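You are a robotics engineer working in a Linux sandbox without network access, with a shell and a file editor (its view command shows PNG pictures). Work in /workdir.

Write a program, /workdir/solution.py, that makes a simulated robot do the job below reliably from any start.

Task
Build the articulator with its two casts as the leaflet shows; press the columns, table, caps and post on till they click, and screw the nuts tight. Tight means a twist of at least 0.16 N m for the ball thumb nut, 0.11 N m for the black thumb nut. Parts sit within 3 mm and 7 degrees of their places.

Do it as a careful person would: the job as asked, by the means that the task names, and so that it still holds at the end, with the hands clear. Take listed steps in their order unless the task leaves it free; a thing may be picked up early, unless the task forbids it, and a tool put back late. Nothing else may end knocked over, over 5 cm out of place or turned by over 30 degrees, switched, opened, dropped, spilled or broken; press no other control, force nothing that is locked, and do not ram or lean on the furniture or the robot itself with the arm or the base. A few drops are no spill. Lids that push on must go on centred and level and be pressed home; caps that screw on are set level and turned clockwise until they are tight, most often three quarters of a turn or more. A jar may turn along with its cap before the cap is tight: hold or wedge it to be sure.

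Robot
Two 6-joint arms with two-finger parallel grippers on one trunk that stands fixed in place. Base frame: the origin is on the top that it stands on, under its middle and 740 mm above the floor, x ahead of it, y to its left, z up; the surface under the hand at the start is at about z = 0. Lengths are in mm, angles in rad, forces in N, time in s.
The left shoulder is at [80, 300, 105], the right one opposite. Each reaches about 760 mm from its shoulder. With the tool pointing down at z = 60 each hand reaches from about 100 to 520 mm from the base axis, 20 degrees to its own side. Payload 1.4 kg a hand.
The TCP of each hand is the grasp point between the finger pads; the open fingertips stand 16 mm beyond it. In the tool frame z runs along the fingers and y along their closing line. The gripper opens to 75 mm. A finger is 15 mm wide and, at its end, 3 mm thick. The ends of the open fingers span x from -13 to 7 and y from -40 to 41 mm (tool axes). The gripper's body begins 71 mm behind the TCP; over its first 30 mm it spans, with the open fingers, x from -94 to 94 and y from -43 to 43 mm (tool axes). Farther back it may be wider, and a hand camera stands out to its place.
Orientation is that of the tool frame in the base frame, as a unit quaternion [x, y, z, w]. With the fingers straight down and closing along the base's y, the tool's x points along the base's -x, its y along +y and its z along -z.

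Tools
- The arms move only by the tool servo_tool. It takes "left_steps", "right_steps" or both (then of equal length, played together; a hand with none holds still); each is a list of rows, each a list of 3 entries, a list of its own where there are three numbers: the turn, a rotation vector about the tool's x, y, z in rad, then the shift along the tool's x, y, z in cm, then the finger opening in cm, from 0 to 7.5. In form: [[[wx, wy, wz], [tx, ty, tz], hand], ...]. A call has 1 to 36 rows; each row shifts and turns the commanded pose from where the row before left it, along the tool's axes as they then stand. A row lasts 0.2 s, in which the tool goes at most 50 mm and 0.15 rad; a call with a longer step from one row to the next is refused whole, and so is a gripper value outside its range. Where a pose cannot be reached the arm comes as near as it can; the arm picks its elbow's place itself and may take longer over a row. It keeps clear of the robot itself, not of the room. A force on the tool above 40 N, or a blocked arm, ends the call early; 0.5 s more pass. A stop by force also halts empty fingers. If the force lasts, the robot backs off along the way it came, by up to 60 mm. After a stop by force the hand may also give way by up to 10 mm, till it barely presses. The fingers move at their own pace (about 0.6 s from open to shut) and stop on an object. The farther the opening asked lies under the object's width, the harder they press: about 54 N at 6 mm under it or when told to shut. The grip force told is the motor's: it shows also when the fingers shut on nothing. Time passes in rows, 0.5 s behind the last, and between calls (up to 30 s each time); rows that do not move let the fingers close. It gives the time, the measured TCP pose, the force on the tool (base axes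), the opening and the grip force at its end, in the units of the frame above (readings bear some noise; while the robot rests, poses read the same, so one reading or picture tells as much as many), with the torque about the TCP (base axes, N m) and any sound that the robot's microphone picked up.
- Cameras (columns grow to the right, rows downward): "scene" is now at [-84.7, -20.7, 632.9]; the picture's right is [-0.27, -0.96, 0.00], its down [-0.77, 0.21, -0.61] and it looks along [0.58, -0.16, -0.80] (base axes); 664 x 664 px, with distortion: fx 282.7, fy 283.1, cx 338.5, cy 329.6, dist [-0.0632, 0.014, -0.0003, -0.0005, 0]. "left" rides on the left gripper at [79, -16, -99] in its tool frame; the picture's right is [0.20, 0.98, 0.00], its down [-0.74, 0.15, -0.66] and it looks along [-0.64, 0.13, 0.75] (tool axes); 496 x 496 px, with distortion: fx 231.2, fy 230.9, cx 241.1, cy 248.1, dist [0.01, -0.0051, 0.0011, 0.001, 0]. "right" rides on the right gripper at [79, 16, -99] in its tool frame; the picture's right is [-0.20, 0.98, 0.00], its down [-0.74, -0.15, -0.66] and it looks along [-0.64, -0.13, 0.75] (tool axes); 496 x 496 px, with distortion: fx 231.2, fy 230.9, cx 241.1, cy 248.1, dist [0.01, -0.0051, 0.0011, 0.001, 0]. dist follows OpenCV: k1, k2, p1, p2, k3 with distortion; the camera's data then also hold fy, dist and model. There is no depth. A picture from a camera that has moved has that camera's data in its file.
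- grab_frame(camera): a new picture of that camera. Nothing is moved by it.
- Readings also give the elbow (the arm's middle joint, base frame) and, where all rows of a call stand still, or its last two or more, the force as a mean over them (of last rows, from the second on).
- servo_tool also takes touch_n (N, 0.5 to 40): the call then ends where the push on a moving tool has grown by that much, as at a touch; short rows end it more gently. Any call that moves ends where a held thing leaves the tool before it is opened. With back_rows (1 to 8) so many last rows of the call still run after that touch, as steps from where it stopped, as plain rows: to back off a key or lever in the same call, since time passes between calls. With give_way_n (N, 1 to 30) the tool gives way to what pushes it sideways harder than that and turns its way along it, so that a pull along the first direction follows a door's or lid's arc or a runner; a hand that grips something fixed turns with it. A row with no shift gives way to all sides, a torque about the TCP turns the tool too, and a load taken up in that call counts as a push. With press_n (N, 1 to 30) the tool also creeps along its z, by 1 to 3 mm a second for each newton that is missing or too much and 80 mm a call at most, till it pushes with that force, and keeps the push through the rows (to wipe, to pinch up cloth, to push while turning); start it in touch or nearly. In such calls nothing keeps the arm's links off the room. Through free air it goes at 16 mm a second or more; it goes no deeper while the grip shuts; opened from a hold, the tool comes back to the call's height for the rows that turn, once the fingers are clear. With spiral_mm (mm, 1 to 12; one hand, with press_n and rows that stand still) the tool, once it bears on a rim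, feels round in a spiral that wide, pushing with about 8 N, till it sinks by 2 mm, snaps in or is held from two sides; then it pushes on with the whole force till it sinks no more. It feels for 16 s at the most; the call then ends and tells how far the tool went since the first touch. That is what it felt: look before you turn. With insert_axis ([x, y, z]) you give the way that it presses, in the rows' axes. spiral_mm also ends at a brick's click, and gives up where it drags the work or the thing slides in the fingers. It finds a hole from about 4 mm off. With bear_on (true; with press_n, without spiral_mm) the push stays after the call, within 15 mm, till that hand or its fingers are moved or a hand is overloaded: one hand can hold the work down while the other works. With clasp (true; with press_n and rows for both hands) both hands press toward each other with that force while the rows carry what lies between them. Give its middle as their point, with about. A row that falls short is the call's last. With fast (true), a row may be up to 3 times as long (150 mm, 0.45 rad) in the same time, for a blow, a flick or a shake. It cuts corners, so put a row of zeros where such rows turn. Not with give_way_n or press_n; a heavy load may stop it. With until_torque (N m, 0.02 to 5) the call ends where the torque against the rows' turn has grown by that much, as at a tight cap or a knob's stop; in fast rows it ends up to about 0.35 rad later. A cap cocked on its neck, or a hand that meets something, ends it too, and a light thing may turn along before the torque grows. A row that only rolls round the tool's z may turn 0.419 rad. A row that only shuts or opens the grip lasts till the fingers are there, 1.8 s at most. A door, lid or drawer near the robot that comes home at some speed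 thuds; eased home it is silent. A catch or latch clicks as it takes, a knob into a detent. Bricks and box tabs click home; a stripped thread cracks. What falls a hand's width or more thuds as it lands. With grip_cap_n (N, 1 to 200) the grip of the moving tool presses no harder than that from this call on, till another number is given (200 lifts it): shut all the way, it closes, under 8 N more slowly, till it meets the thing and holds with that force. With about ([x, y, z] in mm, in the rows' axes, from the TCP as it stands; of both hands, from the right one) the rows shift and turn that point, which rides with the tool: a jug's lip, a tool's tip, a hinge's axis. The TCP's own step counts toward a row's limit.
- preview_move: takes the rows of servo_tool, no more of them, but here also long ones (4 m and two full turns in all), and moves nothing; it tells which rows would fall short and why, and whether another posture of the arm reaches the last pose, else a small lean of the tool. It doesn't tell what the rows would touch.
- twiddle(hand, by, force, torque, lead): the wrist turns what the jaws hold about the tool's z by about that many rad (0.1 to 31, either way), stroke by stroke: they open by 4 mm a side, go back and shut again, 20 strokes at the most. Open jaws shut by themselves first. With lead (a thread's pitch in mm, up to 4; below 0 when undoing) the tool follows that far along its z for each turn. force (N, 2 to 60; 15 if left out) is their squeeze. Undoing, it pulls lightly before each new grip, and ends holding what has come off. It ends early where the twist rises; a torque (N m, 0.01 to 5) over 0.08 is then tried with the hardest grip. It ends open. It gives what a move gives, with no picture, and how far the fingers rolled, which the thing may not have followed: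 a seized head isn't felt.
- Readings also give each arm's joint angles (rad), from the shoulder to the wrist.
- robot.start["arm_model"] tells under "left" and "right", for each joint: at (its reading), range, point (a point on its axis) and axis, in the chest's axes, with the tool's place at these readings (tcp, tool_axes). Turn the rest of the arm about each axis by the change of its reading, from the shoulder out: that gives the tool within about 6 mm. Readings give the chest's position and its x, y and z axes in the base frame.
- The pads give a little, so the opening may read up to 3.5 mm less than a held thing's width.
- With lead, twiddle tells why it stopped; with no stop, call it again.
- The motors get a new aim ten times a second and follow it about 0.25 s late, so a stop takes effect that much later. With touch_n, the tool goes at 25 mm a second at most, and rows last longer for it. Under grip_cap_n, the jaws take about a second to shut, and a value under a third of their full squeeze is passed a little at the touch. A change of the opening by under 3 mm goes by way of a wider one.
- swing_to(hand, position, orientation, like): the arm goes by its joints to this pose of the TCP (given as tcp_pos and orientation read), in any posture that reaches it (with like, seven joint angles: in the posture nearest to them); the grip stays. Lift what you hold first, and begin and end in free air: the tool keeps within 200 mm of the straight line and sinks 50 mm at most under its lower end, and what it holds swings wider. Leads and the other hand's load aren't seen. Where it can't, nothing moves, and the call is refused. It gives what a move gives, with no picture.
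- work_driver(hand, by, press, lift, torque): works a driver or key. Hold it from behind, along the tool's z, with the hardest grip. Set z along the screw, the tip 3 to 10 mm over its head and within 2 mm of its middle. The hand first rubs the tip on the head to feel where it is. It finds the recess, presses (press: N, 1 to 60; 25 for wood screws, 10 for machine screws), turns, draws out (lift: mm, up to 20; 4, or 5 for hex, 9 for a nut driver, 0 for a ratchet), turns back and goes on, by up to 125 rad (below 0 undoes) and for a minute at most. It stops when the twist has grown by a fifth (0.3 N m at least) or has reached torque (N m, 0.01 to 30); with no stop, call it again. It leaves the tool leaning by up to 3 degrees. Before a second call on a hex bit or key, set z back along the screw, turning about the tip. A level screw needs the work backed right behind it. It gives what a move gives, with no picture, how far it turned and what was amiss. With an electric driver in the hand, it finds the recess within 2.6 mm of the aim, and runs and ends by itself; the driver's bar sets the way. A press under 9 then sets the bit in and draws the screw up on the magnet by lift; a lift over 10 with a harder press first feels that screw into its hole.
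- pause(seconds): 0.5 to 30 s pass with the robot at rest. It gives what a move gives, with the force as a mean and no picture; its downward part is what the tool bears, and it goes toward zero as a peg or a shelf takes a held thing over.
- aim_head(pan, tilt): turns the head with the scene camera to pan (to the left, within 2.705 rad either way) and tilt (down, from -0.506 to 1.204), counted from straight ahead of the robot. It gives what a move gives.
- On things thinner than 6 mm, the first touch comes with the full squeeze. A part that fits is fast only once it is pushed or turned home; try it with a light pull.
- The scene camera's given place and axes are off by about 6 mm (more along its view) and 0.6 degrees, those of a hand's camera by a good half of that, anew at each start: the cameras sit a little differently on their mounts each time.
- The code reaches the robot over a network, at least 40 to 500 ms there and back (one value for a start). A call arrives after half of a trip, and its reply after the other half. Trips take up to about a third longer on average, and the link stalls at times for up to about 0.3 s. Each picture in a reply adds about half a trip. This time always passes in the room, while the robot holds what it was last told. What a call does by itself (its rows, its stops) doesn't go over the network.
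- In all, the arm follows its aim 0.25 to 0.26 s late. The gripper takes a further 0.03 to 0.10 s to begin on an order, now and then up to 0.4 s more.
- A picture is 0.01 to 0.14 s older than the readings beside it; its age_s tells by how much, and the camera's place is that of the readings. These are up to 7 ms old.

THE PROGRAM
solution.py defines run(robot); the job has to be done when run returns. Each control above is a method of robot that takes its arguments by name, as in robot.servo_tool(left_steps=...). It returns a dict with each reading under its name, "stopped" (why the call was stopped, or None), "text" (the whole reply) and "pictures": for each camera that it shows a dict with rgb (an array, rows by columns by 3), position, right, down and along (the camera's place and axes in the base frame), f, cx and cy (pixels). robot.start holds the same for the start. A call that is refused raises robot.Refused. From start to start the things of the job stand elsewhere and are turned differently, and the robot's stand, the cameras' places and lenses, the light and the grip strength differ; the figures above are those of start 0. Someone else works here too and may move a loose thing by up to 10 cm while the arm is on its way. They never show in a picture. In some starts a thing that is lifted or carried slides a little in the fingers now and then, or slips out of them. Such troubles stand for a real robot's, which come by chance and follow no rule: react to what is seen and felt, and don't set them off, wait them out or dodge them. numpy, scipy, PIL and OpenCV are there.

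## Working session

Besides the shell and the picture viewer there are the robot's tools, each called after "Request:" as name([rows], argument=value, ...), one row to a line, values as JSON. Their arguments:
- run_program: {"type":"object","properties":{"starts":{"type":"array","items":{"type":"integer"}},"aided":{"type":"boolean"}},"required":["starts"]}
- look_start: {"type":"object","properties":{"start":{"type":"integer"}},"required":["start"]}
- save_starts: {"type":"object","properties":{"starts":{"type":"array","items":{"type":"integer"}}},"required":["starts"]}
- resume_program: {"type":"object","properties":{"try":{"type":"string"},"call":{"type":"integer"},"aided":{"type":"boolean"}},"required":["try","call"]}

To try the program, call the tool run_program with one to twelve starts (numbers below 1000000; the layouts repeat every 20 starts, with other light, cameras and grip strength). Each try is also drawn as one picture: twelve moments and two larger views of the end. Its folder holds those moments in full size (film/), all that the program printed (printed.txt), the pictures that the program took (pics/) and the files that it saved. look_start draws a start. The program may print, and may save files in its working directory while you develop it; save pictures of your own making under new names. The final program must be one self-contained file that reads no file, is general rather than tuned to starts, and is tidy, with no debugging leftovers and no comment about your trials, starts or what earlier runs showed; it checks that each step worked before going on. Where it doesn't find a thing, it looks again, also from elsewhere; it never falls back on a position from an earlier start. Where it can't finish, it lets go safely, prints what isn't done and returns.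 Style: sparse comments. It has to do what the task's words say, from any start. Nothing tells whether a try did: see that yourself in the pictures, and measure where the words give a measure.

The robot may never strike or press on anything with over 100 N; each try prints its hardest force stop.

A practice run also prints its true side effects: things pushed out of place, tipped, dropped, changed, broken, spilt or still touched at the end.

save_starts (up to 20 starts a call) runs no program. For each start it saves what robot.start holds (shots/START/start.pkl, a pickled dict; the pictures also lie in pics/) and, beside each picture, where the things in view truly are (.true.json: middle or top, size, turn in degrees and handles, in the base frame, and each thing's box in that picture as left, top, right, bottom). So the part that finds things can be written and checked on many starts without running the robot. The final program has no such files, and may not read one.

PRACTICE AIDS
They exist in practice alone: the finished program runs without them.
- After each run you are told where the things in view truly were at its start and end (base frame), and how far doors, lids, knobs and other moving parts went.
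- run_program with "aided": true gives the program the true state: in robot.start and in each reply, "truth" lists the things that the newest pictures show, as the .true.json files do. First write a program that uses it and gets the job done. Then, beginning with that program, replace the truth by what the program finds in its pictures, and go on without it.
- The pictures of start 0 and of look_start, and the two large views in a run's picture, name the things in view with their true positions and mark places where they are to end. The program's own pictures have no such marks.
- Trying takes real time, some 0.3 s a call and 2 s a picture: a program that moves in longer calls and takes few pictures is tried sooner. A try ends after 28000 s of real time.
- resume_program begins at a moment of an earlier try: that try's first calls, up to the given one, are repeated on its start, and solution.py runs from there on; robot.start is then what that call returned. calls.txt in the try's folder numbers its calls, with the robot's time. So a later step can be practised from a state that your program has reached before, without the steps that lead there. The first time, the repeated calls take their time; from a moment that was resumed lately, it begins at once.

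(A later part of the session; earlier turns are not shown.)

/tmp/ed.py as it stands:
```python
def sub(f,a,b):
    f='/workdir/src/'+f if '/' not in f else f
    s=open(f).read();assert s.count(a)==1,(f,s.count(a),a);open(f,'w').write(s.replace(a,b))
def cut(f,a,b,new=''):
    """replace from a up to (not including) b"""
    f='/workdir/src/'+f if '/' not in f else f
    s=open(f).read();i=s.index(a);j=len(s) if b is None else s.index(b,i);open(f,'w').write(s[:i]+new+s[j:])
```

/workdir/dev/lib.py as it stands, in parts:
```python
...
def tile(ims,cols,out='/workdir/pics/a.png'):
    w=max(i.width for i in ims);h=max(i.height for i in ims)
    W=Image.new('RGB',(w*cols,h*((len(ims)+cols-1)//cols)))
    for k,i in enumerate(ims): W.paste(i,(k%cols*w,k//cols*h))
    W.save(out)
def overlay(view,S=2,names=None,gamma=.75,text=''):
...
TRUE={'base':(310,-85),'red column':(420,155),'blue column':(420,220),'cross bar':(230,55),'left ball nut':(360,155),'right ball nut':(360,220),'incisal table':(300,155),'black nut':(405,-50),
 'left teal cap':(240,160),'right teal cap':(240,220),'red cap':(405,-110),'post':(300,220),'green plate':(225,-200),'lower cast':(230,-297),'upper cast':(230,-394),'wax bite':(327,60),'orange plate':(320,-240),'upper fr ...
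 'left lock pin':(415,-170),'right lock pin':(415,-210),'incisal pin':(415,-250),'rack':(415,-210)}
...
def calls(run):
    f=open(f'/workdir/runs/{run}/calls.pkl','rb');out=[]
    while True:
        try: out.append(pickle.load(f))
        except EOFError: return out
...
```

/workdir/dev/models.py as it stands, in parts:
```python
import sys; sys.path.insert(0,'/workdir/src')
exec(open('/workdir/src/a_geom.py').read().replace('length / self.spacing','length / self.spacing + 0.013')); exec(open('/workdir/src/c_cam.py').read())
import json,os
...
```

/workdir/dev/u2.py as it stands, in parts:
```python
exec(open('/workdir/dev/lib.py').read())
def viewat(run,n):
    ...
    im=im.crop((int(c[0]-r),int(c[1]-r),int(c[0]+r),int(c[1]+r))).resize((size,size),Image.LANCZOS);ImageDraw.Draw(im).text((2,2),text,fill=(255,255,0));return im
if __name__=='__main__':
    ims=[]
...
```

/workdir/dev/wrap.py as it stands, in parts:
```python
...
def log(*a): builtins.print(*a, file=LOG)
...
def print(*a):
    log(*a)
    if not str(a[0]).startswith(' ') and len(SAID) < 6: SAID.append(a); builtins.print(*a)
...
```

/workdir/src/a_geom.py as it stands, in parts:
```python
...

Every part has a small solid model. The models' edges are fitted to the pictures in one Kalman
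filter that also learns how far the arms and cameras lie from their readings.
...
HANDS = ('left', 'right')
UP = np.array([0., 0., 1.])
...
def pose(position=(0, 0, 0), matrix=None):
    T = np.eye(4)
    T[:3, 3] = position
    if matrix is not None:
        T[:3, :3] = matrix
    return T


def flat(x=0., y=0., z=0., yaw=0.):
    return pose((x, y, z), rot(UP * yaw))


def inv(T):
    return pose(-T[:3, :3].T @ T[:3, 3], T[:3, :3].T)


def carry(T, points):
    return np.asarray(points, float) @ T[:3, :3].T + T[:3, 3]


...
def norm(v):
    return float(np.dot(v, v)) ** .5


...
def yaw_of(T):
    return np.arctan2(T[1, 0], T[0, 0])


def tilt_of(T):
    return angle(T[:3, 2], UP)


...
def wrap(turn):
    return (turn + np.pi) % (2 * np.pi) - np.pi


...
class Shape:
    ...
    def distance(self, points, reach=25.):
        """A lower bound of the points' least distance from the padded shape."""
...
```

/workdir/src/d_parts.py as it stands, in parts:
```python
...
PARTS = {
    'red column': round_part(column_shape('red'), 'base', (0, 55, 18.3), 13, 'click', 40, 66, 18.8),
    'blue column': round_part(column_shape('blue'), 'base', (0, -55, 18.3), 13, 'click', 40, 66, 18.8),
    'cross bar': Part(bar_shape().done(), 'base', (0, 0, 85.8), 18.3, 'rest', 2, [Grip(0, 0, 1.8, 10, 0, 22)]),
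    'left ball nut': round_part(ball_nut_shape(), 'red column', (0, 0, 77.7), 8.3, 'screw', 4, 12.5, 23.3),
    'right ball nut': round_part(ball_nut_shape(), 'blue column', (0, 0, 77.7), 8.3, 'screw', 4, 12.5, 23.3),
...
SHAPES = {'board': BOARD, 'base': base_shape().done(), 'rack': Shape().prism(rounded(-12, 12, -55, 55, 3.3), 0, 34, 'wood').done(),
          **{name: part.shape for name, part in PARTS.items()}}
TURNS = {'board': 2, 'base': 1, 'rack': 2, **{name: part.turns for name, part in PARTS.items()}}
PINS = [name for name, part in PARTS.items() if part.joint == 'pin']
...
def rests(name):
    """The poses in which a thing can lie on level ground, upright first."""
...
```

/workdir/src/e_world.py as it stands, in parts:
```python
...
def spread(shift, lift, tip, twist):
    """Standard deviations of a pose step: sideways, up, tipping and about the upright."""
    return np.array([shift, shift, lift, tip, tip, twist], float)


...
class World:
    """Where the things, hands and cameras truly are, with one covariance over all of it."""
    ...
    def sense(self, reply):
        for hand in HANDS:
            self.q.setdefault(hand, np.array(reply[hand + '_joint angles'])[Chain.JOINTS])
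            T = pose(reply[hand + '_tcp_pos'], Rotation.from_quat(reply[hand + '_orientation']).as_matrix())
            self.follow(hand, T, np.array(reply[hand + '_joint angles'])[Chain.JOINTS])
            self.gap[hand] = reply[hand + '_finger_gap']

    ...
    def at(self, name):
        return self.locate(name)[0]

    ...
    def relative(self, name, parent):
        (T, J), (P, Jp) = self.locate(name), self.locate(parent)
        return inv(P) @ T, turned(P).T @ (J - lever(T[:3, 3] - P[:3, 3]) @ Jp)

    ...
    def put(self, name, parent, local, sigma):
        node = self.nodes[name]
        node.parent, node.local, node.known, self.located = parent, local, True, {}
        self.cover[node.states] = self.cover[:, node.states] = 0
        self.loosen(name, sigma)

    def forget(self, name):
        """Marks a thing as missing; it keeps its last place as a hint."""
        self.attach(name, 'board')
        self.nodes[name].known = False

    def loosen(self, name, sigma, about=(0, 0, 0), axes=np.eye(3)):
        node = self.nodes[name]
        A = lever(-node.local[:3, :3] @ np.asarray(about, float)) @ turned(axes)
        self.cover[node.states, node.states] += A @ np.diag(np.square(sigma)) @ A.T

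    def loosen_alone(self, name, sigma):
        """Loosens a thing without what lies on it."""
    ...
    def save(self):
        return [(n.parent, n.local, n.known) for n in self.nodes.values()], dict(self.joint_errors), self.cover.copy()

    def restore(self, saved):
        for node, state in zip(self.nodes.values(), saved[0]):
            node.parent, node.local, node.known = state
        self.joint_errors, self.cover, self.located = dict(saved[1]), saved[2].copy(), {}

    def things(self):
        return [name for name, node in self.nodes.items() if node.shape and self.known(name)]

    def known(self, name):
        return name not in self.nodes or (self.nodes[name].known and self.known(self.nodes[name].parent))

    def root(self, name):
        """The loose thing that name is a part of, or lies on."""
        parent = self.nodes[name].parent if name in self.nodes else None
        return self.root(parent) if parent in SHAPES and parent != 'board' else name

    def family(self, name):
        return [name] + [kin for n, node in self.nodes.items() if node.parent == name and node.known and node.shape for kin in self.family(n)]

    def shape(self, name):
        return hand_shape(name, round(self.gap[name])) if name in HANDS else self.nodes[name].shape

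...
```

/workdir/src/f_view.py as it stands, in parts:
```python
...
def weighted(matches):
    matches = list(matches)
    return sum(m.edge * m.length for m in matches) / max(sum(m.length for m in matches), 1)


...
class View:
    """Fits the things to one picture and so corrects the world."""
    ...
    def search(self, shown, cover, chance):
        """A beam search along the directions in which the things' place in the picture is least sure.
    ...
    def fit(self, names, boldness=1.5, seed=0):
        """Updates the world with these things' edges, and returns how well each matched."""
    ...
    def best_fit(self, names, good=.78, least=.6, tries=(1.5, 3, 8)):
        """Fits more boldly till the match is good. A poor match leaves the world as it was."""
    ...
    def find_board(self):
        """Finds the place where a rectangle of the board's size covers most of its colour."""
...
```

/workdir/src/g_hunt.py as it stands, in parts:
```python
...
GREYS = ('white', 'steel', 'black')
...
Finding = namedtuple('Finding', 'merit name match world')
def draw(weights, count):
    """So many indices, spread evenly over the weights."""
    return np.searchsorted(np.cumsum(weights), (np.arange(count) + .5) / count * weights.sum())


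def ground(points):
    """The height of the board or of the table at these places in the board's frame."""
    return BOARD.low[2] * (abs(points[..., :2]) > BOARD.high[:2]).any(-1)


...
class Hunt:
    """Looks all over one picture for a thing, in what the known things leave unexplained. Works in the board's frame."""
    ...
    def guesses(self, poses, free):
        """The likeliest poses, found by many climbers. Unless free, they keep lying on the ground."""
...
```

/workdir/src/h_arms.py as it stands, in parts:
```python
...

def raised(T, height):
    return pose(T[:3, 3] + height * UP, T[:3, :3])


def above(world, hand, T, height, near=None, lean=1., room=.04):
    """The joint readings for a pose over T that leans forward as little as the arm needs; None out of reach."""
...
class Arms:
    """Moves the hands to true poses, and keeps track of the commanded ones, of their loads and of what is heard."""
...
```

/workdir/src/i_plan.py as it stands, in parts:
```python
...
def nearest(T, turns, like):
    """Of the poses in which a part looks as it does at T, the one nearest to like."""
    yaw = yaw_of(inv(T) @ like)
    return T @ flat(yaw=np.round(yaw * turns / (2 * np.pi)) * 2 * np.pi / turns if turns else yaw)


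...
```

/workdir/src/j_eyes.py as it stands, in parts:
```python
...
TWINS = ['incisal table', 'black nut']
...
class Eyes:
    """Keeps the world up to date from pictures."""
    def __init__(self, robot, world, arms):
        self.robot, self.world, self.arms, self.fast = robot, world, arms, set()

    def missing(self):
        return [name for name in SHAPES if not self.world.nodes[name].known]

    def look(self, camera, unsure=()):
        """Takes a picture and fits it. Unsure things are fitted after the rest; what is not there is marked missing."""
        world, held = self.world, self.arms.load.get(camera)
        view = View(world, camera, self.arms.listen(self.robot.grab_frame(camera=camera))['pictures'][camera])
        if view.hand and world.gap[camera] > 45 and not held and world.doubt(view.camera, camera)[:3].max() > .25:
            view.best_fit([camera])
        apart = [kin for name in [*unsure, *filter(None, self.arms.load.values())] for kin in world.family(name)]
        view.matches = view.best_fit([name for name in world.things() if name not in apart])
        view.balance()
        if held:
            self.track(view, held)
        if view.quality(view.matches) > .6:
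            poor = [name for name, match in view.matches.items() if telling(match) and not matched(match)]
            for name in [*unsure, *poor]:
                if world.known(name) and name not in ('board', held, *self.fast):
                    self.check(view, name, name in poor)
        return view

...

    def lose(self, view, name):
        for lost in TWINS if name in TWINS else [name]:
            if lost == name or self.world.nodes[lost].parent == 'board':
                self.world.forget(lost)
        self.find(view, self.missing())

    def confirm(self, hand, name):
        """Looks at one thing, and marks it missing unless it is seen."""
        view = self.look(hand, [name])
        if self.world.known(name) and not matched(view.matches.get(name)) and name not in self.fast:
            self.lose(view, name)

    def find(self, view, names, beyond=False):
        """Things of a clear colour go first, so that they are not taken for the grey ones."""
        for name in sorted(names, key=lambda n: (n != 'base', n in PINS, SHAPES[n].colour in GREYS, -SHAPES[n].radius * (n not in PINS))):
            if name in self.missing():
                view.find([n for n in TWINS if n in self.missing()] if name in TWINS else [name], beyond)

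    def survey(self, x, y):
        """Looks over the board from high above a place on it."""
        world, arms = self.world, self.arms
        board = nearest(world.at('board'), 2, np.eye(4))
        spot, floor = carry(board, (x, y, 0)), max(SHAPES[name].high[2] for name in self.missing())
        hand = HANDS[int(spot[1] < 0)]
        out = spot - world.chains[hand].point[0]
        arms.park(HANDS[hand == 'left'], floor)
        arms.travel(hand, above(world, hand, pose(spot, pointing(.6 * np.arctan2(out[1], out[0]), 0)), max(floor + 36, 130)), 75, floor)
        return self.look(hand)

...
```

```bash
cd /workdir; cat dev/lib.py dev/ed.py dev/m6.py; ls runs/015_start12 runs/015_start12/snap; sed -n 204,236p /tmp/src_014/f_view.py
```

```text
import os;os.environ['OMP_NUM_THREADS']=os.environ['OPENBLAS_NUM_THREADS']='1'
import sys,glob,pickle,time,os,json
from PIL import Image,ImageDraw
for _f in sorted(glob.glob('/workdir/src/[a-z]_*.py')): exec(compile(open(_f).read(),_f,'exec'))
np.set_printoptions(precision=2,suppress=True,linewidth=170)
def tile(ims,cols,out='/workdir/pics/a.png'):
    w=max(i.width for i in ims);h=max(i.height for i in ims)
    W=Image.new('RGB',(w*cols,h*((len(ims)+cols-1)//cols)))
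    for k,i in enumerate(ims): W.paste(i,(k%cols*w,k//cols*h))
    W.save(out)
def overlay(view,S=2,names=None,gamma=.75,text=''):
    w=view.world;im=cv2.resize((255*(view.picture.rgb/255.)**gamma).astype(np.uint8),None,fx=S,fy=S,interpolation=cv2.INTER_CUBIC)
    for group in ([w.things()]+([[view.hand]] if view.hand else []) if names is None else [names] if names else []):
        for n,(i,_,_) in view.visible(group).items():
            if len(i):
                e=view.edges(w.shape(n),w.relative(n,view.camera)[0],i)
                for p in (e.pixel+.5)*S-.5: cv2.circle(im,(int(round(p[0])),int(round(p[1]))),0,(0,255,255),-1)
    im=Image.fromarray(im);im=im.rotate(180) if view.hand else im
    if text: ImageDraw.Draw(im).text((5,im.height-14),text,fill=(255,255,0))
    return im
TRUE={'base':(310,-85),'red column':(420,155),'blue column':(420,220),'cross bar':(230,55),'left ball nut':(360,155),'right ball nut':(360,220),'incisal table':(300,155),'black nut':(405,-50),
 'left teal cap':(240,160),'right teal cap':(240,220),'red cap':(405,-110),'post':(300,220),'green plate':(225,-200),'lower cast':(230,-297),'upper cast':(230,-394),'wax bite':(327,60),'orange plate':(320,-240),'upper frame':(430,-360),
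 'left lock pin':(415,-170),'right lock pin':(415,-210),'incisal pin':(415,-250),'rack':(415,-210)}
def loadlog(run):
    L=pickle.load(open(f'/workdir/runs/{run}/log.pkl','rb'));return L['log'] if isinstance(L,dict) else L
def loadstart(s): return pickle.load(open(f'/workdir/shots/{s}/start.pkl','rb'))
def trueworld(st,sig=.3):
    w=World(st,SHAPES);w.put('board',None,flat(305,-85,8),spread(.3,.05,.0003,.001))
    for n,(x,y) in TRUE.items():
        w.put(n,None,flat(x,y,8),spread(sig,.05,.04 if 'pin' in n else .001,.003));w.attach(n,'board')
    return w
def calls(run):
    f=open(f'/workdir/runs/{run}/calls.pkl','rb');out=[]
    while True:
        try: out.append(pickle.load(f))
        except EOFError: return out
def make(cls,d):
    o=cls.__new__(cls);vars(o).update(d);return o
def snapworld(run,n):
    w,arms,eyes,rest,k=pickle.load(open(f'/workdir/runs/{run}/snap/{n:04d}.pkl','rb'))
    w['nodes']={n:make(Node,dict(d,shape=SHAPES.get(n))) for n,d in w['nodes'].items()};st=pickle.load(open(f'/workdir/runs/{run}/calls.pkl','rb'));w['chains']={h:Chain(st['arm_model'][h],np.array(st['chest position'])) for h in HANDS} if 'arm_model' in st else {n:make(Chain,d) for n,d in w['chains'].items()};w['located']={}
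    return make(World,w)
def scatter(x,y,c=None,title='',W=310,H=260):
    im=Image.new('RGB',(W,H),'white');d=ImageDraw.Draw(im);x=np.asarray(x);y=np.asarray(y)
    x0,x1,y0,y1=min(x.min(),0),max(x.max(),0),min(y.min(),0),max(y.max(),0)
    X=lambda v:12+(v-x0)/(x1-x0+1e-9)*(W-24);Y=lambda v:H-22-(v-y0)/(y1-y0+1e-9)*(H-44)
    d.line([X(0),0,X(0),H],fill='grey');d.line([0,Y(0),W,Y(0)],fill='grey');d.rectangle([0,0,W-1,H-1],outline='black')
    for k in range(len(x)):
        v=0 if c is None else float(np.clip(c[k],-1,1));d.ellipse([X(x[k])-2.5,Y(y[k])-2.5,X(x[k])+2.5,Y(y[k])+2.5],fill=(int(255*max(v,0)),int(160*(1-abs(v))),int(255*max(-v,0))))
    d.text((4,2),f'{title} y {y0:.2f}..{y1:.2f}',fill='black');d.text((4,H-12),f'x {x0:.2f}..{x1:.2f}',fill='black');return im
def sub(f,a,b):
    f='/workdir/src/'+f if '/' not in f else f
    s=open(f).read();assert s.count(a)==1,(f,s.count(a),a);open(f,'w').write(s.replace(a,b))
def cut(f,a,b,new=''):
    """replace from a up to (not including) b"""
    f='/workdir/src/'+f if '/' not in f else f
    s=open(f).read();i=s.index(a);j=len(s) if b is None else s.index(b,i);open(f,'w').write(s[:i]+new+s[j:])
SETS = [['red column', 'left ball nut', 'incisal table', 'left teal cap', 'post'], ['lower cast', 'green plate', 'black nut', 'red cap', 'left lock pin'],
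        ['blue column', 'cross bar', 'wax bite', 'right teal cap', 'right ball nut'], ['upper cast', 'orange plate', 'upper frame', 'incisal pin', 'right lock pin']]
def final(name):
    return np.eye(4) if name == 'base' else final(PARTS[name].on) @ pose(PARTS[name].seat)
def run(robot):
    robot = Spy(robot)
    try:
        job = Job(robot); w, A, E = job.world, job.arms, job.eyes
        E.discover(); snapshot(job); rng = np.random.default_rng(START)
        Eyes.find = lambda *a: None
        for name in SETS[START % 4]:
            try:
                if not w.known(name): continue
                part = PARTS[name]; seat = w.at('base') @ final(name); rise = 42 if name in PINS else 15
                plan = plan_move(w, name, rise, lambda G: priced([raised(T, 20) @ G for T in alike(seat, part.turns)]), 10)
                job.take(name, plan, rise); h = plan.hand
                space = Space(w, h, w.gap[h], name)
                end = next(filter(None, (stance(space, priced([raised(T, z) @ inv(w.nodes[name].local) for T in alike(seat, part.turns)]), 3) for z in (part.depth + 15, 40, 20, 8))))
                path = space.route(w.q[h], w.joints(h, end.pose)); k = int(rng.integers(max(1, len(path) // 3), len(path) + 1))
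                gap = w.gap[h]; A.load[h] = None
                A.play(h, path[:k - 1] + [gap + 8] + path[k - 1:k + 1] + [gap + 8] * 4)
                w.forget(name); log('DROP', name, w.at(name)[:3, 3], k, len(path)); snapshot(job)
                A.lift(h, 30, 75); E.look(h)
                B = nearest(w.at('board'), 2, np.eye(4)); x, y, _ = carry(inv(B), w.at(name)[:3, 3]); E.survey(x, y); snapshot(job)
            except (Trouble, StopIteration, AttributeError) as t:
                print(name, t)
                for h in HANDS:
                    if A.load[h]: w.forget(A.load[h]); A.load[h] = None; A.play(h, [75])
        for s in STATIONS[:6]: E.survey(*s); snapshot(job)
        E.overview(); snapshot(job)
    except Exception as e:
        log(traceback.format_exc()); builtins.print(repr(e))
runs/015_start12:
calls.pkl
calls.txt
film
film.png
log.txt
ov
pics
printed.txt
snap
solution.py

runs/015_start12/snap:
0024.pkl
0032.pkl
0037.pkl
0046.pkl
0050.pkl
0058.pkl
0063.pkl
0071.pkl
0075.pkl
0084.pkl
0088.pkl
0091.pkl
0093.pkl
0096.pkl
0098.pkl
0101.pkl
0103.pkl
0105.pkl
    def guesses(self, name, rest, spots):
        """Likely poses of a thing that rests at one of the spots, by its main colour and its upper edges."""
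        shape, picture, floor = self.world.shape(name), self.picture, self.world.at('board')
        core = carry(rest, shape.skin[0])[shape.skin[2] == shape.colour]
        core = core[np.random.default_rng(0).permutation(len(core))[:36]]
        anchor = core[np.linalg.norm(core - core.mean(0), axis=1).argmin()]
        rim = shape.showing(carry(inv(rest), (0, 0, 1e4)))
        rim = rim[np.random.default_rng(0).permutation(len(rim))[:90]]
        rim, along = carry(rest, shape.point[rim]), unit(shape.step[rim]) @ rest[:3, :3].T
        if TURNS[name] == 0 and abs(rest[2, 2]) > .9:
            anchor, yaws = np.array([0, 0, core[:, 2].mean()]), [0.]
        else:
            yaws = np.arange(0, 2 * np.pi / max(TURNS[name], 1), min(5.5 / shape.radius, .25))
        marks = carry(floor, spots + anchor * UP)
        keep = np.flatnonzero(picture.tint(shape.colour)[picture.cells(self.pixels(marks))] > (.3 if yaws[-1] else .1))
        spots = spots[keep[self.clear(marks[keep])]]
        seen_from, found = inv(self.world.at(self.camera)) @ floor, []
        spots_seen = carry(seen_from, spots).astype(np.float32)
        for yaw in yaws if len(spots) else ():
            swing = flat(yaw=yaw) @ pose(anchor * (-1, -1, 0))

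            def pixels(local, where):
                offsets = carry(swing, local) @ seen_from[:3, :3].T
                return picture.project(spots_seen[where, None] + offsets.astype(np.float32))

            tint = picture.tint(shape.colour)[picture.cells(pixels(core, slice(None)))].mean(1)
            top = np.argsort(-tint)[:300]
            ends = pixels(rim, top)
            normals = (pixels(rim + along, top) - ends)[..., ::-1] * (1, -1)
            score = tint[top] * (picture.edge_score(ends, normals, np.ones(len(rim)), 3) + .1)
            found += [(score[k], pose(spots[top[k]]) @ swing @ rest) for k in np.argsort(-score)[:40]]
        return found
```

```bash
cd /workdir; for s in 8 9 10 11 12 13 14 15 16 17 18 19; do echo == $s; ls runs/015_start$s/snap | tr '\n' ' '; echo; tail -n 3 runs/015_start$s/printed.txt | cut -c1-250; done
```

```text
== 8
0024.pkl 0032.pkl 0037.pkl 0046.pkl 0050.pkl 0060.pkl 0064.pkl 0072.pkl 0077.pkl 0079.pkl 0081.pkl 0084.pkl 0086.pkl 0089.pkl 0091.pkl 0093.pkl 
incisal table the incisal table is not where it was
== 9

Trouble('not found: black nut')
== 10

Trouble('not found: black nut')
== 11
0024.pkl 0033.pkl 0037.pkl 0045.pkl 0049.pkl 0057.pkl 0061.pkl 0069.pkl 0074.pkl 0083.pkl 0087.pkl 0089.pkl 0091.pkl 0094.pkl 0096.pkl 0099.pkl 0101.pkl 0103.pkl 
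== 12
0024.pkl 0032.pkl 0037.pkl 0046.pkl 0050.pkl 0058.pkl 0063.pkl 0071.pkl 0075.pkl 0084.pkl 0088.pkl 0091.pkl 0093.pkl 0096.pkl 0098.pkl 0101.pkl 0103.pkl 0105.pkl 
== 13

Trouble('not found: black nut')
== 14

Trouble('not found: black nut')
== 15

Trouble('not found: black nut')
== 16

Trouble('not found: black nut')
== 17
0024.pkl 0033.pkl 0037.pkl 0045.pkl 0049.pkl 0057.pkl 0061.pkl 0069.pkl 0073.pkl 0081.pkl 0085.pkl 0087.pkl 0089.pkl 0092.pkl 0094.pkl 0097.pkl 0099.pkl 0101.pkl 
== 18

Trouble('not found: black nut')
== 19
0024.pkl 0033.pkl 0037.pkl 0045.pkl 0049.pkl 0057.pkl 0061.pkl 0071.pkl 0073.pkl 0076.pkl 0078.pkl 0081.pkl 0083.pkl 0085.pkl 
incisal pin missed the incisal pin
right lock pin the right lock pin is not where it wasls: cannot access 'runs/015_start9/snap': No such file or directory
ls: cannot access 'runs/015_start10/snap': No such file or directory
ls: cannot access 'runs/015_start13/snap': No such file or directory
ls: cannot access 'runs/015_start14/snap': No such file or directory
ls: cannot access 'runs/015_start15/snap': No such file or directory
ls: cannot access 'runs/015_start16/snap': No such file or directory
ls: cannot access 'runs/015_start18/snap': No such file or directory
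```

```bash
cd /workdir; for r in 014_start4 014_start3 013_start1 013_start5; do echo "== $r"; grep -E "until_torque|stroke|range|ADD .*nut|curve" runs/$r/log.txt | sed -E 's/  +/ /g; s/\[ /[/g; s/, /,/g' | awk '/ADD/||/range/||/curve/{print;next} /until_torque/{match($0,/M \[[^]]*\]/); m=substr($0,RSTART,RLENGTH); match($0,/gap.*/); g=substr($0,RSTART,40); f=($0~/fast=True/)?"F":"s"; printf "%s %s %s | ",f,m,g;next} {print substr($0,1,70)}' | tail -n 62; done 2>&1 | cut -c1-170 | head -150
```

```text
== 014_start4
 stroke 15 [-0.26 -0.28 3.33] base [4.65 -0.68] -0.66
F M [-0.24,0.16,0.11] gap 28.5 24.5 | 511 LOOK right 0.4s all 0.84 {'green plate': [0.96,100.08,0.07,0.24],'incisal table': [0.72,18.76,0.0,0.11],'upper cast': [0.53,130.
 stroke 15 [-0.26 -0.3 2.7 ] base [4.93 -0.56] -0.6
F M [-0.12,0.1,0.1] gap 28.7 24.3 | 514 LOOK right 0.5s all 0.87 {'green plate': [0.96,95.86,0.08,0.23],'upper cast': [0.6,131.4,1.0,0.2],'orange plate': [0.41,167.02,0.5
 stroke 15 [-0.27 -0.33 2.06] base [4.88 -0.51] -0.66
s M [-0.2,0.09,0.06] gap 28.5 24.1 | 517 LOOK right 0.5s all 0.89 {'green plate': [0.89,98.02,0.08,0.24],'upper cast': [0.57,131.17,1.0,0.2],'orange plate': [0.37,168.59,
 stroke 15 [-0.27 -0.34 1.43] base [4.77 -0.58] -0.64
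s M [-0.14,0.12,0.04] gap 28.5 24.1 | 520 LOOK right 0.6s all 0.85 {'green plate': [0.87,98.54,0.07,0.24],'incisal table': [0.47,16.0,0.0,0.09],'upper cast': [0.55,132.17
 stroke 15 [-0.28 -0.36 0.94] base [4.82 -0.15] -0.6
s M [-0.07,-0.05,0.49] gap 28.8 24.9 | 523 LOOK right 0.6s all 0.80 {'green plate': [0.87,98.51,0.08,0.24],'upper cast': [0.54,131.97,1.0,0.2],'orange plate': [0.47,166.9
 stroke 15 [-0.25 -0.32 0.42] base [5.08 -0.81] -0.98
s M [0.03,0.05,0.37] gap 28.9 22.4 | 526 LOOK right 0.7s all 0.80 {'green plate': [0.87,96.52,0.07,0.23],'upper cast': [0.58,132.71,1.0,0.2],'orange plate': [0.53,165.52,
 stroke 15 [-0.23 -0.29 0.14] base [5.08 -0.62] -1.06
s M [-0.03,0.09,0.38] gap 29.0 22.2 | 529 LOOK right 0.6s all 0.82 {'green plate': [0.89,96.69,0.06,0.23],'upper cast': [0.43,170.32,1.0,0.23],'orange plate': [0.4,165.76
 stroke 15 [-0.21 -0.28 0.02] base [4.71 -0.55] -0.68
s M [-0.13,0.01,-0.25] gap 29.3 25.3 stopped in row 5 (right ha | 532 LOOK right 0.6s all 0.78 {'green plate': [0.82,97.08,0.05,0.23],'upper cast': [0.45,170.8,1.0,0.23],
 stroke 0 [-0.22 -0.28 0.28] base [5.04 -0.17] -0.1
s M [-0.12,0.04,-0.2] gap 29.3 23.0 stopped in row 5 (right ha | 535 LOOK right 0.6s all 0.78 {'green plate': [0.92,96.75,0.08,0.23],'upper cast': [0.43,170.61,1.0,0.23],
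 stroke 0 [-0.22 -0.29 0.43] base [5.19 -0.09] -0.18
546 LOOK left 0.8s all 0.85 {'wax bite': [0.0,47.27,0.93,0.08],'orange plate': [0.57,315.71,0.95,0.39],'post': [0.97,87.17,0.72,0.44]}
552 LOOK left 0.8s all 0.89 {'orange plate': [0.59,286.19,0.94,0.35],'post': [0.95,186.73,0.94,1.0]}
562 LOOK right 0.7s all 0.88 {'orange plate': [0.35,145.36,0.69,0.21],'left teal cap': [0.94,116.5,0.63,0.64]}
564 LOOK right 0.8s all 0.88 {'right ball nut': [0.57,154.61,0.86,0.28],'orange plate': [0.55,148.5,0.54,0.21],'left teal cap': [0.94,114.95,0.59,0.64]}
566 LOOK right 0.7s all 0.88 {'base': [0.53,131.38,0.51,0.07],'orange plate': [0.38,158.64,0.75,0.22],'left teal cap': [0.96,114.86,0.61,0.64]}
569 LOOK right 0.8s all 0.86 {'base': [0.56,121.43,0.98,0.06],'right ball nut': [0.6,146.27,0.77,0.24],'orange plate': [0.38,137.92,0.73,0.19],'left teal cap': [0.93,129.
578 LOOK right 1.0s all 0.88 {'orange plate': [0.52,244.81,0.92,0.32],'right teal cap': [1.0,95.94,0.44,0.59]}
580 LOOK right 0.9s all 0.86 {'board': [0.54,197.09,1.0,0.14],'orange plate': [0.58,253.45,0.9,0.32],'right teal cap': [1.0,99.01,0.51,0.62]}
669 LOOK left 0.6s all 0.94 {'orange plate': [0.59,22.45,1.0,0.06]}
672 LOOK right 0.6s all 0.88 {'green plate': [1.0,141.94,0.18,0.23],'orange plate': [0.55,163.8,0.65,0.21]}
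676 LOOK right 0.5s all 0.86 {'orange plate': [0.38,148.0,0.46,0.21]}
692 LOOK right 0.6s all 0.88 {'green plate': [1.0,145.1,0.17,0.24],'orange plate': [0.58,171.7,0.63,0.22]}
696 LOOK right 0.6s all 0.87 {'orange plate': [0.34,140.0,0.41,0.2]}
710 LOOK left 0.4s all 0.94 {'orange plate': [0.57,36.64,0.88,0.1]}
713 LOOK right 0.6s all 0.88 {'green plate': [1.0,149.52,0.14,0.24],'orange plate': [0.56,171.52,0.7,0.22]}
717 LOOK right 0.4s all 0.86 {'orange plate': [0.43,147.99,0.34,0.21]}
730 LOOK left 0.4s all 0.94 {'orange plate': [0.58,40.56,0.87,0.11]}
733 LOOK right 0.6s all 0.87 {'green plate': [1.0,144.41,0.15,0.24],'orange plate': [0.6,171.08,0.67,0.22]}
737 LOOK right 0.7s all 0.87 {'orange plate': [0.39,151.99,0.36,0.21]}
754 LOOK right 0.6s all 0.88 {'green plate': [1.0,141.66,0.14,0.23],'orange plate': [0.55,167.79,0.58,0.21]}
758 LOOK right 0.7s all 0.88 {'orange plate': [0.43,147.97,0.26,0.21]}
774 LOOK right 0.5s all 0.88 {'green plate': [1.0,143.09,0.15,0.23],'orange plate': [0.54,168.68,0.51,0.21]}
778 LOOK right 0.5s all 0.88 {'orange plate': [0.44,144.0,0.42,0.2]}
799 LOOK right 0.6s all 0.89 {'orange plate': [0.47,159.92,0.44,0.23]}
815 LOOK right 0.5s all 0.89 {'green plate': [0.97,141.95,0.16,0.23],'orange plate': [0.59,167.99,0.64,0.21]}
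819 LOOK right 0.6s all 0.88 {'orange plate': [0.48,159.92,0.44,0.22]}
833 LOOK left 0.6s all 0.94 {'orange plate': [0.6,40.67,0.9,0.11]}
836 LOOK right 0.6s all 0.89 {'green plate': [1.0,148.73,0.17,0.24],'orange plate': [0.57,178.9,0.75,0.23]}
840 LOOK right 0.6s all 0.88 {'orange plate': [0.43,147.99,0.29,0.21]}
853 LOOK left 0.5s all 0.94 {'orange plate': [0.61,24.68,1.0,0.07]}
860 LOOK right 0.7s all 0.89 {'orange plate': [0.5,159.9,0.43,0.22]}
877 LOOK right 0.7s all 0.88 {'green plate': [1.0,140.59,0.18,0.23],'orange plate': [0.61,167.12,0.69,0.21]}
881 LOOK right 0.5s all 0.89 {'orange plate': [0.41,147.98,0.43,0.21]}
901 LOOK right 0.7s all 0.88 {'orange plate': [0.46,148.0,0.42,0.21]}
922 LOOK right 0.5s all 0.89 {'orange plate': [0.46,147.93,0.35,0.21]}
942 LOOK right 0.6s all 0.89 {'orange plate': [0.43,140.0,0.26,0.2]}
956 LOOK left 0.5s all 0.95 {'orange plate': [0.61,22.35,1.0,0.06]}
963 LOOK right 0.6s all 0.89 {'orange plate': [0.47,151.97,0.4,0.21]}
983 LOOK right 0.6s all 0.90 {'orange plate': [0.5,151.93,0.34,0.21]}
1004 LOOK right 0.6s all 0.89 {'orange plate': [0.46,148.0,0.39,0.21]}
1024 LOOK right 0.5s all 0.89 {'orange plate': [0.49,147.98,0.37,0.21]}
1045 LOOK right 0.6s all 0.90 {'orange plate': [0.47,151.91,0.47,0.21]}
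1065 LOOK right 0.6s all 0.89 {'orange plate': [0.41,156.0,0.34,0.22]}
== 014_start3
 FIND 8.4s {'base': ([310,-86],[0.86,603.05,0.9,0.95]),'rack': ([416,-211],[0.97,169.74,0.79,1.0]),'red column': ([420,154],[0.98,85.53,0.63,0.98]),'blue column': ([420,2
== 013_start1
 FIND 7.5s {'base': ([310,-86],[0.89,596.69,0.9,0.95]),'rack': ([417,-211],[0.98,165.58,0.77,1.0]),'red column': ([420,155],[0.99,83.85,0.69,0.98]),'blue column': ([420,2
 range right 16 [165,-60]
s M [-0.05,0.02,0.04] gap 23.0 21.7 heard: pop | s M [-0.07,-0.11,0.1] gap 22.5 24.2 heard: snap | s M [0.04,-0.1,0.09] gap 23.3 22.4 | s M [-0.13,0.0,0.09] gap 23.0 21.8
 FIND 8.8s {'base': ([309,-81],[0.86,530.95,0.9,0.95]),'rack': ([414,-206],[0.96,153.36,0.76,1.0]),'red column': ([417,156],[0.98,78.52,0.63,0.98]),'blue column': ([416,2
```

```bash
cd /workdir; cat > /tmp/scr.py <<'E'
import re,sys
for r in sys.argv[1:]:
    print('==',r);line=''
    for l in open(f'/workdir/runs/{r}/log.txt'):
        if l.startswith('  range'): print(line);line=l.strip()+': '
        elif 'grip_cap_n=' in l and 'grip_cap_n=200' not in l:
            m=re.search(r'M \[([^]]*)\] gap ([\d.]+) ([\d.]+)(.*)',l)
            line+=('F' if 'fast=True' in l else 's')+m.group(1).split(',')[2].strip()+('!' if 'stopped' in m.group(4) else '')+('('+m.group(4).split('heard:')[1].strip()[:5]+')' if 'heard' in m.group(4) else '')+' '
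        elif l.startswith('  stroke'): line+='z'+re.search(r'\[([^]]*)\]',l).group(1).split()[2]+'| '
    print(line)
E
python3 /tmp/scr.py 014_start4 013_start0 013_start1 013_start2 013_start5 013_start6 013_start8 | cut -c1-700
```

```text
== 014_start4

range right 16: F0.1 z6.03| F0.08 z5.4| F0.11 z4.82| F0.08 z4.22| F0.12 z3.62| F0.1 z3.03| F0.05 z2.4| F0.06 z1.83| s0.07 z1.27| s0.12 z0.7| s0.19 z0.55| s-0.06! z0.48| s0.16 z0.33| s0.21 z0.37| s0.19 z0.35| s0.22 z0.29| s-0.05! z0.4| s0.18 z0.35| s0.2 z0.38| s0.26 z0.29| s0.24 z0.32| s-0.04! z0.39| s0.28 z0.39| s0.28 z0.39| s0.22 z0.38| s0.27 z0.29| s0.3 z0.29| s0.3 z0.35| s0.29 z0.37| s-0.09! z0.6| s-0.16! z0.65| 
range right 16: F0.09 z5.95| F0.09 z5.41| F0.11 z4.85| F0.1 z4.29| F0.09 z3.68| F0.11 z3.22| F0.12 z2.59| F0.05 z1.99| s0.06 z1.39| s0.24 z0.92| s-0.11! z0.8| s0.31 z0.61| s0.33 z0.6| s0.3 z0.57| s-0.08! z0.74| s-0.09! z0.9| 
range right 16: F0.08 z5.72| F0.05 z5.16| F0.08 z4.56| F0.06 z3.93| F0.08 z3.33| F0.11 z2.7| F0.1 z2.06| s0.06 z1.43| s0.04 z0.94| s0.49 z0.42| s0.37 z0.14| s0.38 z0.02| s-0.25! z0.28| s-0.2! z0.43| 
== 013_start0

range right 7 [15, -75]: 
== 013_start1

range right 16 [165, -60]: s0.01 s0.02 s0.02 s0.0 s0.02 s-0.03 s0.0 s-0.02 s-0.03 s-0.03 s-0.02 s0.03 
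== 013_start2

range right 16 [165, -60]: 
== 013_start5

== 013_start6

== 013_start8
```

```bash
cd /workdir; cat >> src/g_hunt.py <<'E'

    def candidates(self, anyhow):
        """Parents, poses and spreads to try, with a handicap: the thing's own places, then all over the ground."""
        world, name, part = self.world, self.name, PARTS.get(self.name)
        if part and world.nodes[name].parent and world.known(part.on):
            loose = min(part.depth / 3, 3)
            yield part.on, raised(pose(part.seat), loose), spread(1, loose, .03, .03), -.04
        taken = [world.relative(pin, 'rack')[0][1, 3] for pin in PINS if world.known(pin) and world.nodes[pin].parent == 'rack']
        for y in RACK_HOLES if name in PINS and world.known('rack') else ():
            if all(abs(y - other) > 12 for other in taken):
                yield 'rack', flat(0, y), spread(.5, .2, .03, 0), -.04
        for poses, free in [(rests(name)[:1], False)] * (name not in PINS) + [(rests(name), False), (rests(name), True)] * anyhow:
            for T in self.guesses(poses, free):
                turn = min(3 / self.shape.radius, .15)
                yield 'board', T, spread(3, 3 if free else .05, turn if free else .001, turn), .05 * free + .02 * (T[2, 2] < .7)

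    def crowded(self):
        """Whether another thing takes up the place where this one is put."""
        world, points = self.world, carry(self.world.at(self.name), self.shape.cloud)
        return any(world.shape(other).distance(carry(inv(world.at(other)), points), 1) < -4.5
                   for other in world.things()[1:] if world.root(other) != world.root(self.name))

    def findings(self, anyhow, lenient):
        """The candidates that match the picture once they are fitted to it. The world stays as it was."""
        world, name, before, found = self.world, self.name, self.world.save(), []
        for parent, local, sigma, handicap in list(self.candidates(anyhow)):
            world.put(name, parent, local, np.zeros(6))
            world.loosen(name, sigma, self.shape.middle)
            matches = self.view.fit(world.family(name))
            match, edge = matches.get(name), weighted(matches.values())
            needed = (.85 if self.shape.colour in GREYS and self.shape.radius < 80 else .75) - .08 * lenient + handicap
            if match and edge > needed and match.tint > (.25 if edge > .9 else .45) and match.share > .4 and not self.crowded():
                found.append(Finding((edge - .65 - handicap + .15 * match.tint) * match.length, name, match, world.save()))
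            world.restore(before)
        return found
E
python3 - <<'E'
exec(open('/workdir/dev/ed.py').read())
sub('h_arms.py','''def raised(T, height):
    return pose(T[:3, 3] + height * UP, T[:3, :3])


''','')
sub('a_geom.py','''def inv(T):''','''def raised(T, height):
    return pose(T[:3, 3] + height * UP, T[:3, :3])


def inv(T):''')
sub('e_world.py','''    def loosen(self, name, sigma, about''','''    def swap(self, one, other):
        a, b, order = self.nodes[one], self.nodes[other], np.arange(self.size)
        (a.parent, a.local, a.known), (b.parent, b.local, b.known) = (b.parent, b.local, b.known), (a.parent, a.local, a.known)
        order[np.r_[a.states, b.states]] = np.r_[b.states, a.states]
        self.cover, self.located = self.cover[np.ix_(order, order)], {}

    def loosen(self, name, sigma, about''')
cut('j_eyes.py','    def lose(self','    def confirm(','''    def lose(self, view, name):
        self.world.forget(name)
        self.find(view, self.missing())

''')
cut('j_eyes.py','    def find(self','    def survey(','''    def twin(self, name):
        """The loose thing that this one could be mistaken for."""
        return next((other for other in TWINS if name in TWINS and other != name and self.world.nodes[other].parent in ('board', None)), None)

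    def find(self, view, names, lenient=False):
        """Things of a clear colour go first, so that they are not taken for the grey ones."""
        world = self.world
        for name in sorted(names, key=lambda n: (n != 'base', n in PINS, SHAPES[n].colour in GREYS, -SHAPES[n].radius * (n not in PINS))):
            name = name if name in self.missing() else self.twin(name)
            if name not in self.missing():
                continue
            before, twin, anyhow = world.save(), self.twin(name), name in PARTS and (lenient or world.nodes[name].parent is not None)
            found = Hunt(view, name, self.chance).findings(anyhow, lenient)
            if twin:
                world.swap(name, twin)
                world.loosen(name, spread(1, 0, 0, 0))
                found += Hunt(view, twin, self.chance).findings(anyhow, lenient)
            best = max(found, key=lambda finding: finding.merit, default=None)
            world.restore(best.world if best else before)
            if best:
                view.matches[best.name] = best.match

''')
sub('j_eyes.py','''        self.robot, self.world, self.arms, self.fast = robot, world, arms, set()
''','''        self.robot, self.world, self.arms, self.fast, self.chance = robot, world, arms, set(), np.random.default_rng(0)
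''')
E
cat > dev/u3.py <<'E'
"""replay discovery on recorded pictures"""
exec(open('/workdir/dev/lib.py').read())
class Replay:
    def __init__(s,C): s.C,s.start,s.i=C,C[0],0
    def grab_frame(s,camera): return s.C[s.i][2]
def replay(run,show=False):
    C=calls(run);R=Replay(C);w=World(R.start,SHAPES);A=Arms(R,w);E=Eyes(R,w,A);out=[];ims=[];t0=time.process_time()
    for hand in HANDS: View(w,hand,R.start['pictures'][hand]).best_fit([hand])
    for R.i in range(1,len(C)):
        name,k,r=C[R.i]
        if name!='grab_frame':
            if k.get('grip_cap_n'): break
            w.sense(r);continue
        v=E.look(k['camera']);was=E.missing()
        if not w.known('board'):
            v.find_board() and v.find_board() and v.best_fit(['board'])
            E.find(v,[n for n in E.missing() if n=='base' or n not in PINS and SHAPES[n].colour not in GREYS])
            w.loosen_alone('board',spread(3,1,0,.01))
            for name in w.family('board')[1:]: w.loosen(name,spread(1.5,0,0,.03))
        else: E.find(v,E.missing())
        out.append(len(E.missing()))
        if show: print(R.i,{n:np.round(v.matches[n],2).tolist() for n in was if n not in E.missing() and n in v.matches});ims.append(overlay(v,1))
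        if not E.missing() or len(out)>7: break
    B=nearest(w.at('board'),2,np.eye(4));bad={}
    for n in TRUE:
        if w.known(n):
            T=inv(B)@w.at(n);p=T[:2,3]+(305,-85);kin=[m for m in TRUE if m.replace('left','right')==n.replace('left','right')]
            d=min(norm(p-TRUE[m]) for m in kin);y=abs(wrap(yaw_of(T)*TURNS[n]))/max(TURNS[n],1)
            if d>3 or y>.06 or tilt_of(T)>.06: bad[n]=(p.round().tolist(),round(y,2),round(tilt_of(T),2))
    print(run,out,f'{time.process_time()-t0:.0f}s','missing',E.missing(),'bad',bad,flush=True)
    if show: tile(ims,3)
if __name__=='__main__':
    for run in sys.argv[1:]: replay(run,len(sys.argv)==2)
E
(python3 dev/u3.py 015_start{8,9,10,11,12,13} 014_start3 013_start{0,1,2} > /tmp/a.txt 2>&1 &  python3 dev/u3.py 015_start{14,15,16,17,18,19} 014_start4 013_start{5,6,8} > /tmp/b.txt 2>&1; wait; cat /tmp/a.txt /tmp/b.txt)
```

```text
Traceback (most recent call last):
  File "/workdir/dev/u3.py", line 33, in <module>
    for run in sys.argv[1:]: replay(run,len(sys.argv)==2)
                             ~~~~~~^^^^^^^^^^^^^^^^^^^^^^
  File "/workdir/dev/u3.py", line 20, in replay
    else: E.find(v,E.missing())
          ~~~~~~^^^^^^^^^^^^^^^
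  File "/workdir/src/j_eyes.py", line 82, in find
    found = Hunt(view, name, self.chance).findings(anyhow, lenient)
  File "/workdir/src/g_hunt.py", line 143, in findings
    for parent, local, sigma, handicap in list(self.candidates(anyhow)):
                                          ~~~~^^^^^^^^^^^^^^^^^^^^^^^^^
  File "/workdir/src/g_hunt.py", line 130, in candidates
    for T in self.guesses(poses, free):
             ~~~~~~~~~~~~^^^^^^^^^^^^^
  File "/workdir/src/g_hunt.py", line 99, in guesses
    starts = [self.scatter(4000, poses, free) for _ in range(effort)]
              ~~~~~~~~~~~~^^^^^^^^^^^^^^^^^^^
  File "/workdir/src/g_hunt.py", line 89, in scatter
    points, colours, _ = self.aspects(R, floor[i])
                                         ~~~~~^^^
IndexError: index 15376 is out of bounds for axis 0 with size 15376
015_start14 [9, 5, 3, 2, 1, 1, 0] 29s missing [] bad {'blue column': ([426.0, 226.0], np.float64(0.0), np.float64(0.0)), 'incisal pin': ([412.0, -252.0], np.float64(0.0), np.float64(0.06))}
Traceback (most recent call last):
  File "/workdir/dev/u3.py", line 33, in <module>
    for run in sys.argv[1:]: replay(run,len(sys.argv)==2)
                             ~~~~~~^^^^^^^^^^^^^^^^^^^^^^
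  File "/workdir/dev/u3.py", line 20, in replay
    else: E.find(v,E.missing())
          ~~~~~~^^^^^^^^^^^^^^^
  File "/workdir/src/j_eyes.py", line 82, in find
    found = Hunt(view, name, self.chance).findings(anyhow, lenient)
  File "/workdir/src/g_hunt.py", line 143, in findings
    for parent, local, sigma, handicap in list(self.candidates(anyhow)):
                                          ~~~~^^^^^^^^^^^^^^^^^^^^^^^^^
  File "/workdir/src/g_hunt.py", line 130, in candidates
    for T in self.guesses(poses, free):
             ~~~~~~~~~~~~^^^^^^^^^^^^^
  File "/workdir/src/g_hunt.py", line 99, in guesses
    starts = [self.scatter(4000, poses, free) for _ in range(effort)]
              ~~~~~~~~~~~~^^^^^^^^^^^^^^^^^^^
  File "/workdir/src/g_hunt.py", line 89, in scatter
    points, colours, _ = self.aspects(R, floor[i])
                                         ~~~~~^^^
IndexError: index 15376 is out of bounds for axis 0 with size 15376
```

```bash
cd /workdir; python3 - <<'E'
exec(open('/workdir/dev/ed.py').read())
sub('g_hunt.py','''    return np.searchsorted(np.cumsum(weights), (np.arange(count) + .5) / count * weights.sum())''','''    total = np.cumsum(weights)
    return np.searchsorted(total, (np.arange(count) + .5) / count * total[-1])''')
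sub('/workdir/dev/u3.py','round(y,2),round(tilt_of(T),2))','round(float(y),2),round(float(tilt_of(T)),2))')
E
(python3 dev/u3.py 015_start{8,9,10,11,12,13} 014_start3 013_start{0,1,2} > /tmp/a.txt 2>&1 &  python3 dev/u3.py 015_start{14,15,16,17,18,19} 014_start4 013_start{5,6,8} > /tmp/b.txt 2>&1; wait; cat /tmp/a.txt /tmp/b.txt)
```

```text
015_start8 [9, 6, 2, 1, 1, 0] 27s missing [] bad {}
015_start9 [9, 5, 2, 2, 2, 1, 0] 24s missing [] bad {'red column': ([429.0, 155.0], 0.0, 0.0), 'post': ([305.0, 223.0], 0.0, 0.0), 'incisal pin': ([412.0, -252.0], 0.0, 0.07)}
015_start10 [9, 5, 3, 2, 1, 1, 0] 25s missing [] bad {'blue column': ([429.0, 226.0], 0.0, 0.0)}
015_start11 [9, 6, 3, 2, 1, 1, 0] 27s missing [] bad {'red column': ([429.0, 155.0], 0.0, 0.0), 'post': ([304.0, 222.0], 0.0, 0.0)}
015_start12 [9, 5, 3, 2, 1, 0] 23s missing [] bad {'base': ([310.0, -92.0], 0.0, 0.0), 'red column': ([421.0, 149.0], 0.0, 0.0), 'blue column': ([429.0, 219.0], 0.0, 0.0), 'cross bar': ([230.0, 49.0], 0.0, 0.0), 'left ball nut': ([360.0, 215.0], 0.0, 0.0), 'right ball nut': ([360.0, 149.0], 0.0, 0.0), 'incisal table': ([300.0, 149.0], 0.0, 0.0), 'black nut': ([406.0, -57.0], 0.0, 0.0), 'left teal cap': ([240.0, 215.0], 0.0, 0.0), 'right teal cap': ([240.0, 154.0], 0.0, 0.0), 'red cap': ([406.0, -117.0], 0.0, 0.0), 'post': ([300.0, 215.0], 0.0, 0.0), 'green plate': ([225.0, -207.0], 0.0, 0.0), 'lower cast': ([231.0, -304.0], 0.0, 0.0), 'upper cast': ([231.0, -401.0], 0.0, 0.0), 'wax bite': ([326.0, 54.0], 0.0, 0.0), 'orange plate': ([321.0, -247.0], 0.0, 0.0), 'upper frame': ([431.0, -367.0], 0.0, 0.0), 'left lock pin': ([416.0, -177.0], 0.0, 0.01), 'right lock pin': ([416.0, -217.0], 0.0, 0.02), 'incisal pin': ([413.0, -257.0], 0.0, 0.04), 'rack': ([416.0, -217.0], 0.0, 0.0)}
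015_start13 [9, 5, 2, 1, 1, 0] 23s missing [] bad {}
014_start3 [9, 5, 2, 1, 1, 0] 23s missing [] bad {}
013_start0 [9, 5, 2, 2, 1, 0] 24s missing [] bad {'blue column': ([428.0, 225.0], 0.0, 0.0)}
013_start1 [9, 4, 2, 2, 1, 1, 1, 1] 27s missing ['incisal pin'] bad {}
013_start2 [9, 5, 1, 1, 1, 1, 0] 19s missing [] bad {'red column': ([429.0, 154.0], 0.0, 0.0), 'blue column': ([429.0, 225.0], 0.0, 0.0)}
015_start14 [9, 5, 3, 2, 1, 1, 0] 30s missing [] bad {'incisal pin': ([414.0, -253.0], 0.0, 0.06)}
015_start15 [9, 5, 3, 2, 1, 1, 0] 26s missing [] bad {'red column': ([429.0, 155.0], 0.0, 0.0), 'incisal pin': ([413.0, -252.0], 0.0, 0.06)}
015_start16 [9, 5, 3, 2, 1, 1, 0] 25s missing [] bad {}
015_start17 [9, 5, 2, 2, 1, 0] 22s missing [] bad {'red column': ([430.0, 154.0], 0.0, 0.0), 'blue column': ([428.0, 225.0], 0.0, 0.0)}
015_start18 [9, 5, 2, 2, 2, 1, 1, 1] 29s missing ['black nut'] bad {'incisal table': ([406.0, -49.0], 0.0, 0.0)}
015_start19 [9, 6, 3, 2, 1, 0] 26s missing [] bad {'post': ([305.0, 222.0], 0.0, 0.0)}
014_start4 [9, 4, 2, 1, 1, 0] 23s missing [] bad {'post': ([1698.0, 158.0], 0.0, 0.0)}
013_start5 [9, 5, 2, 2, 1, 0] 26s missing [] bad {'blue column': ([427.0, 226.0], 0.0, 0.0), 'post': ([305.0, 222.0], 0.0, 0.0)}
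013_start6 [9, 6, 3, 2, 1, 0] 24s missing [] bad {}
013_start8 [9, 6, 2, 1, 1, 0] 19s missing [] bad {'blue column': ([429.0, 227.0], 0.0, 0.0)}
```

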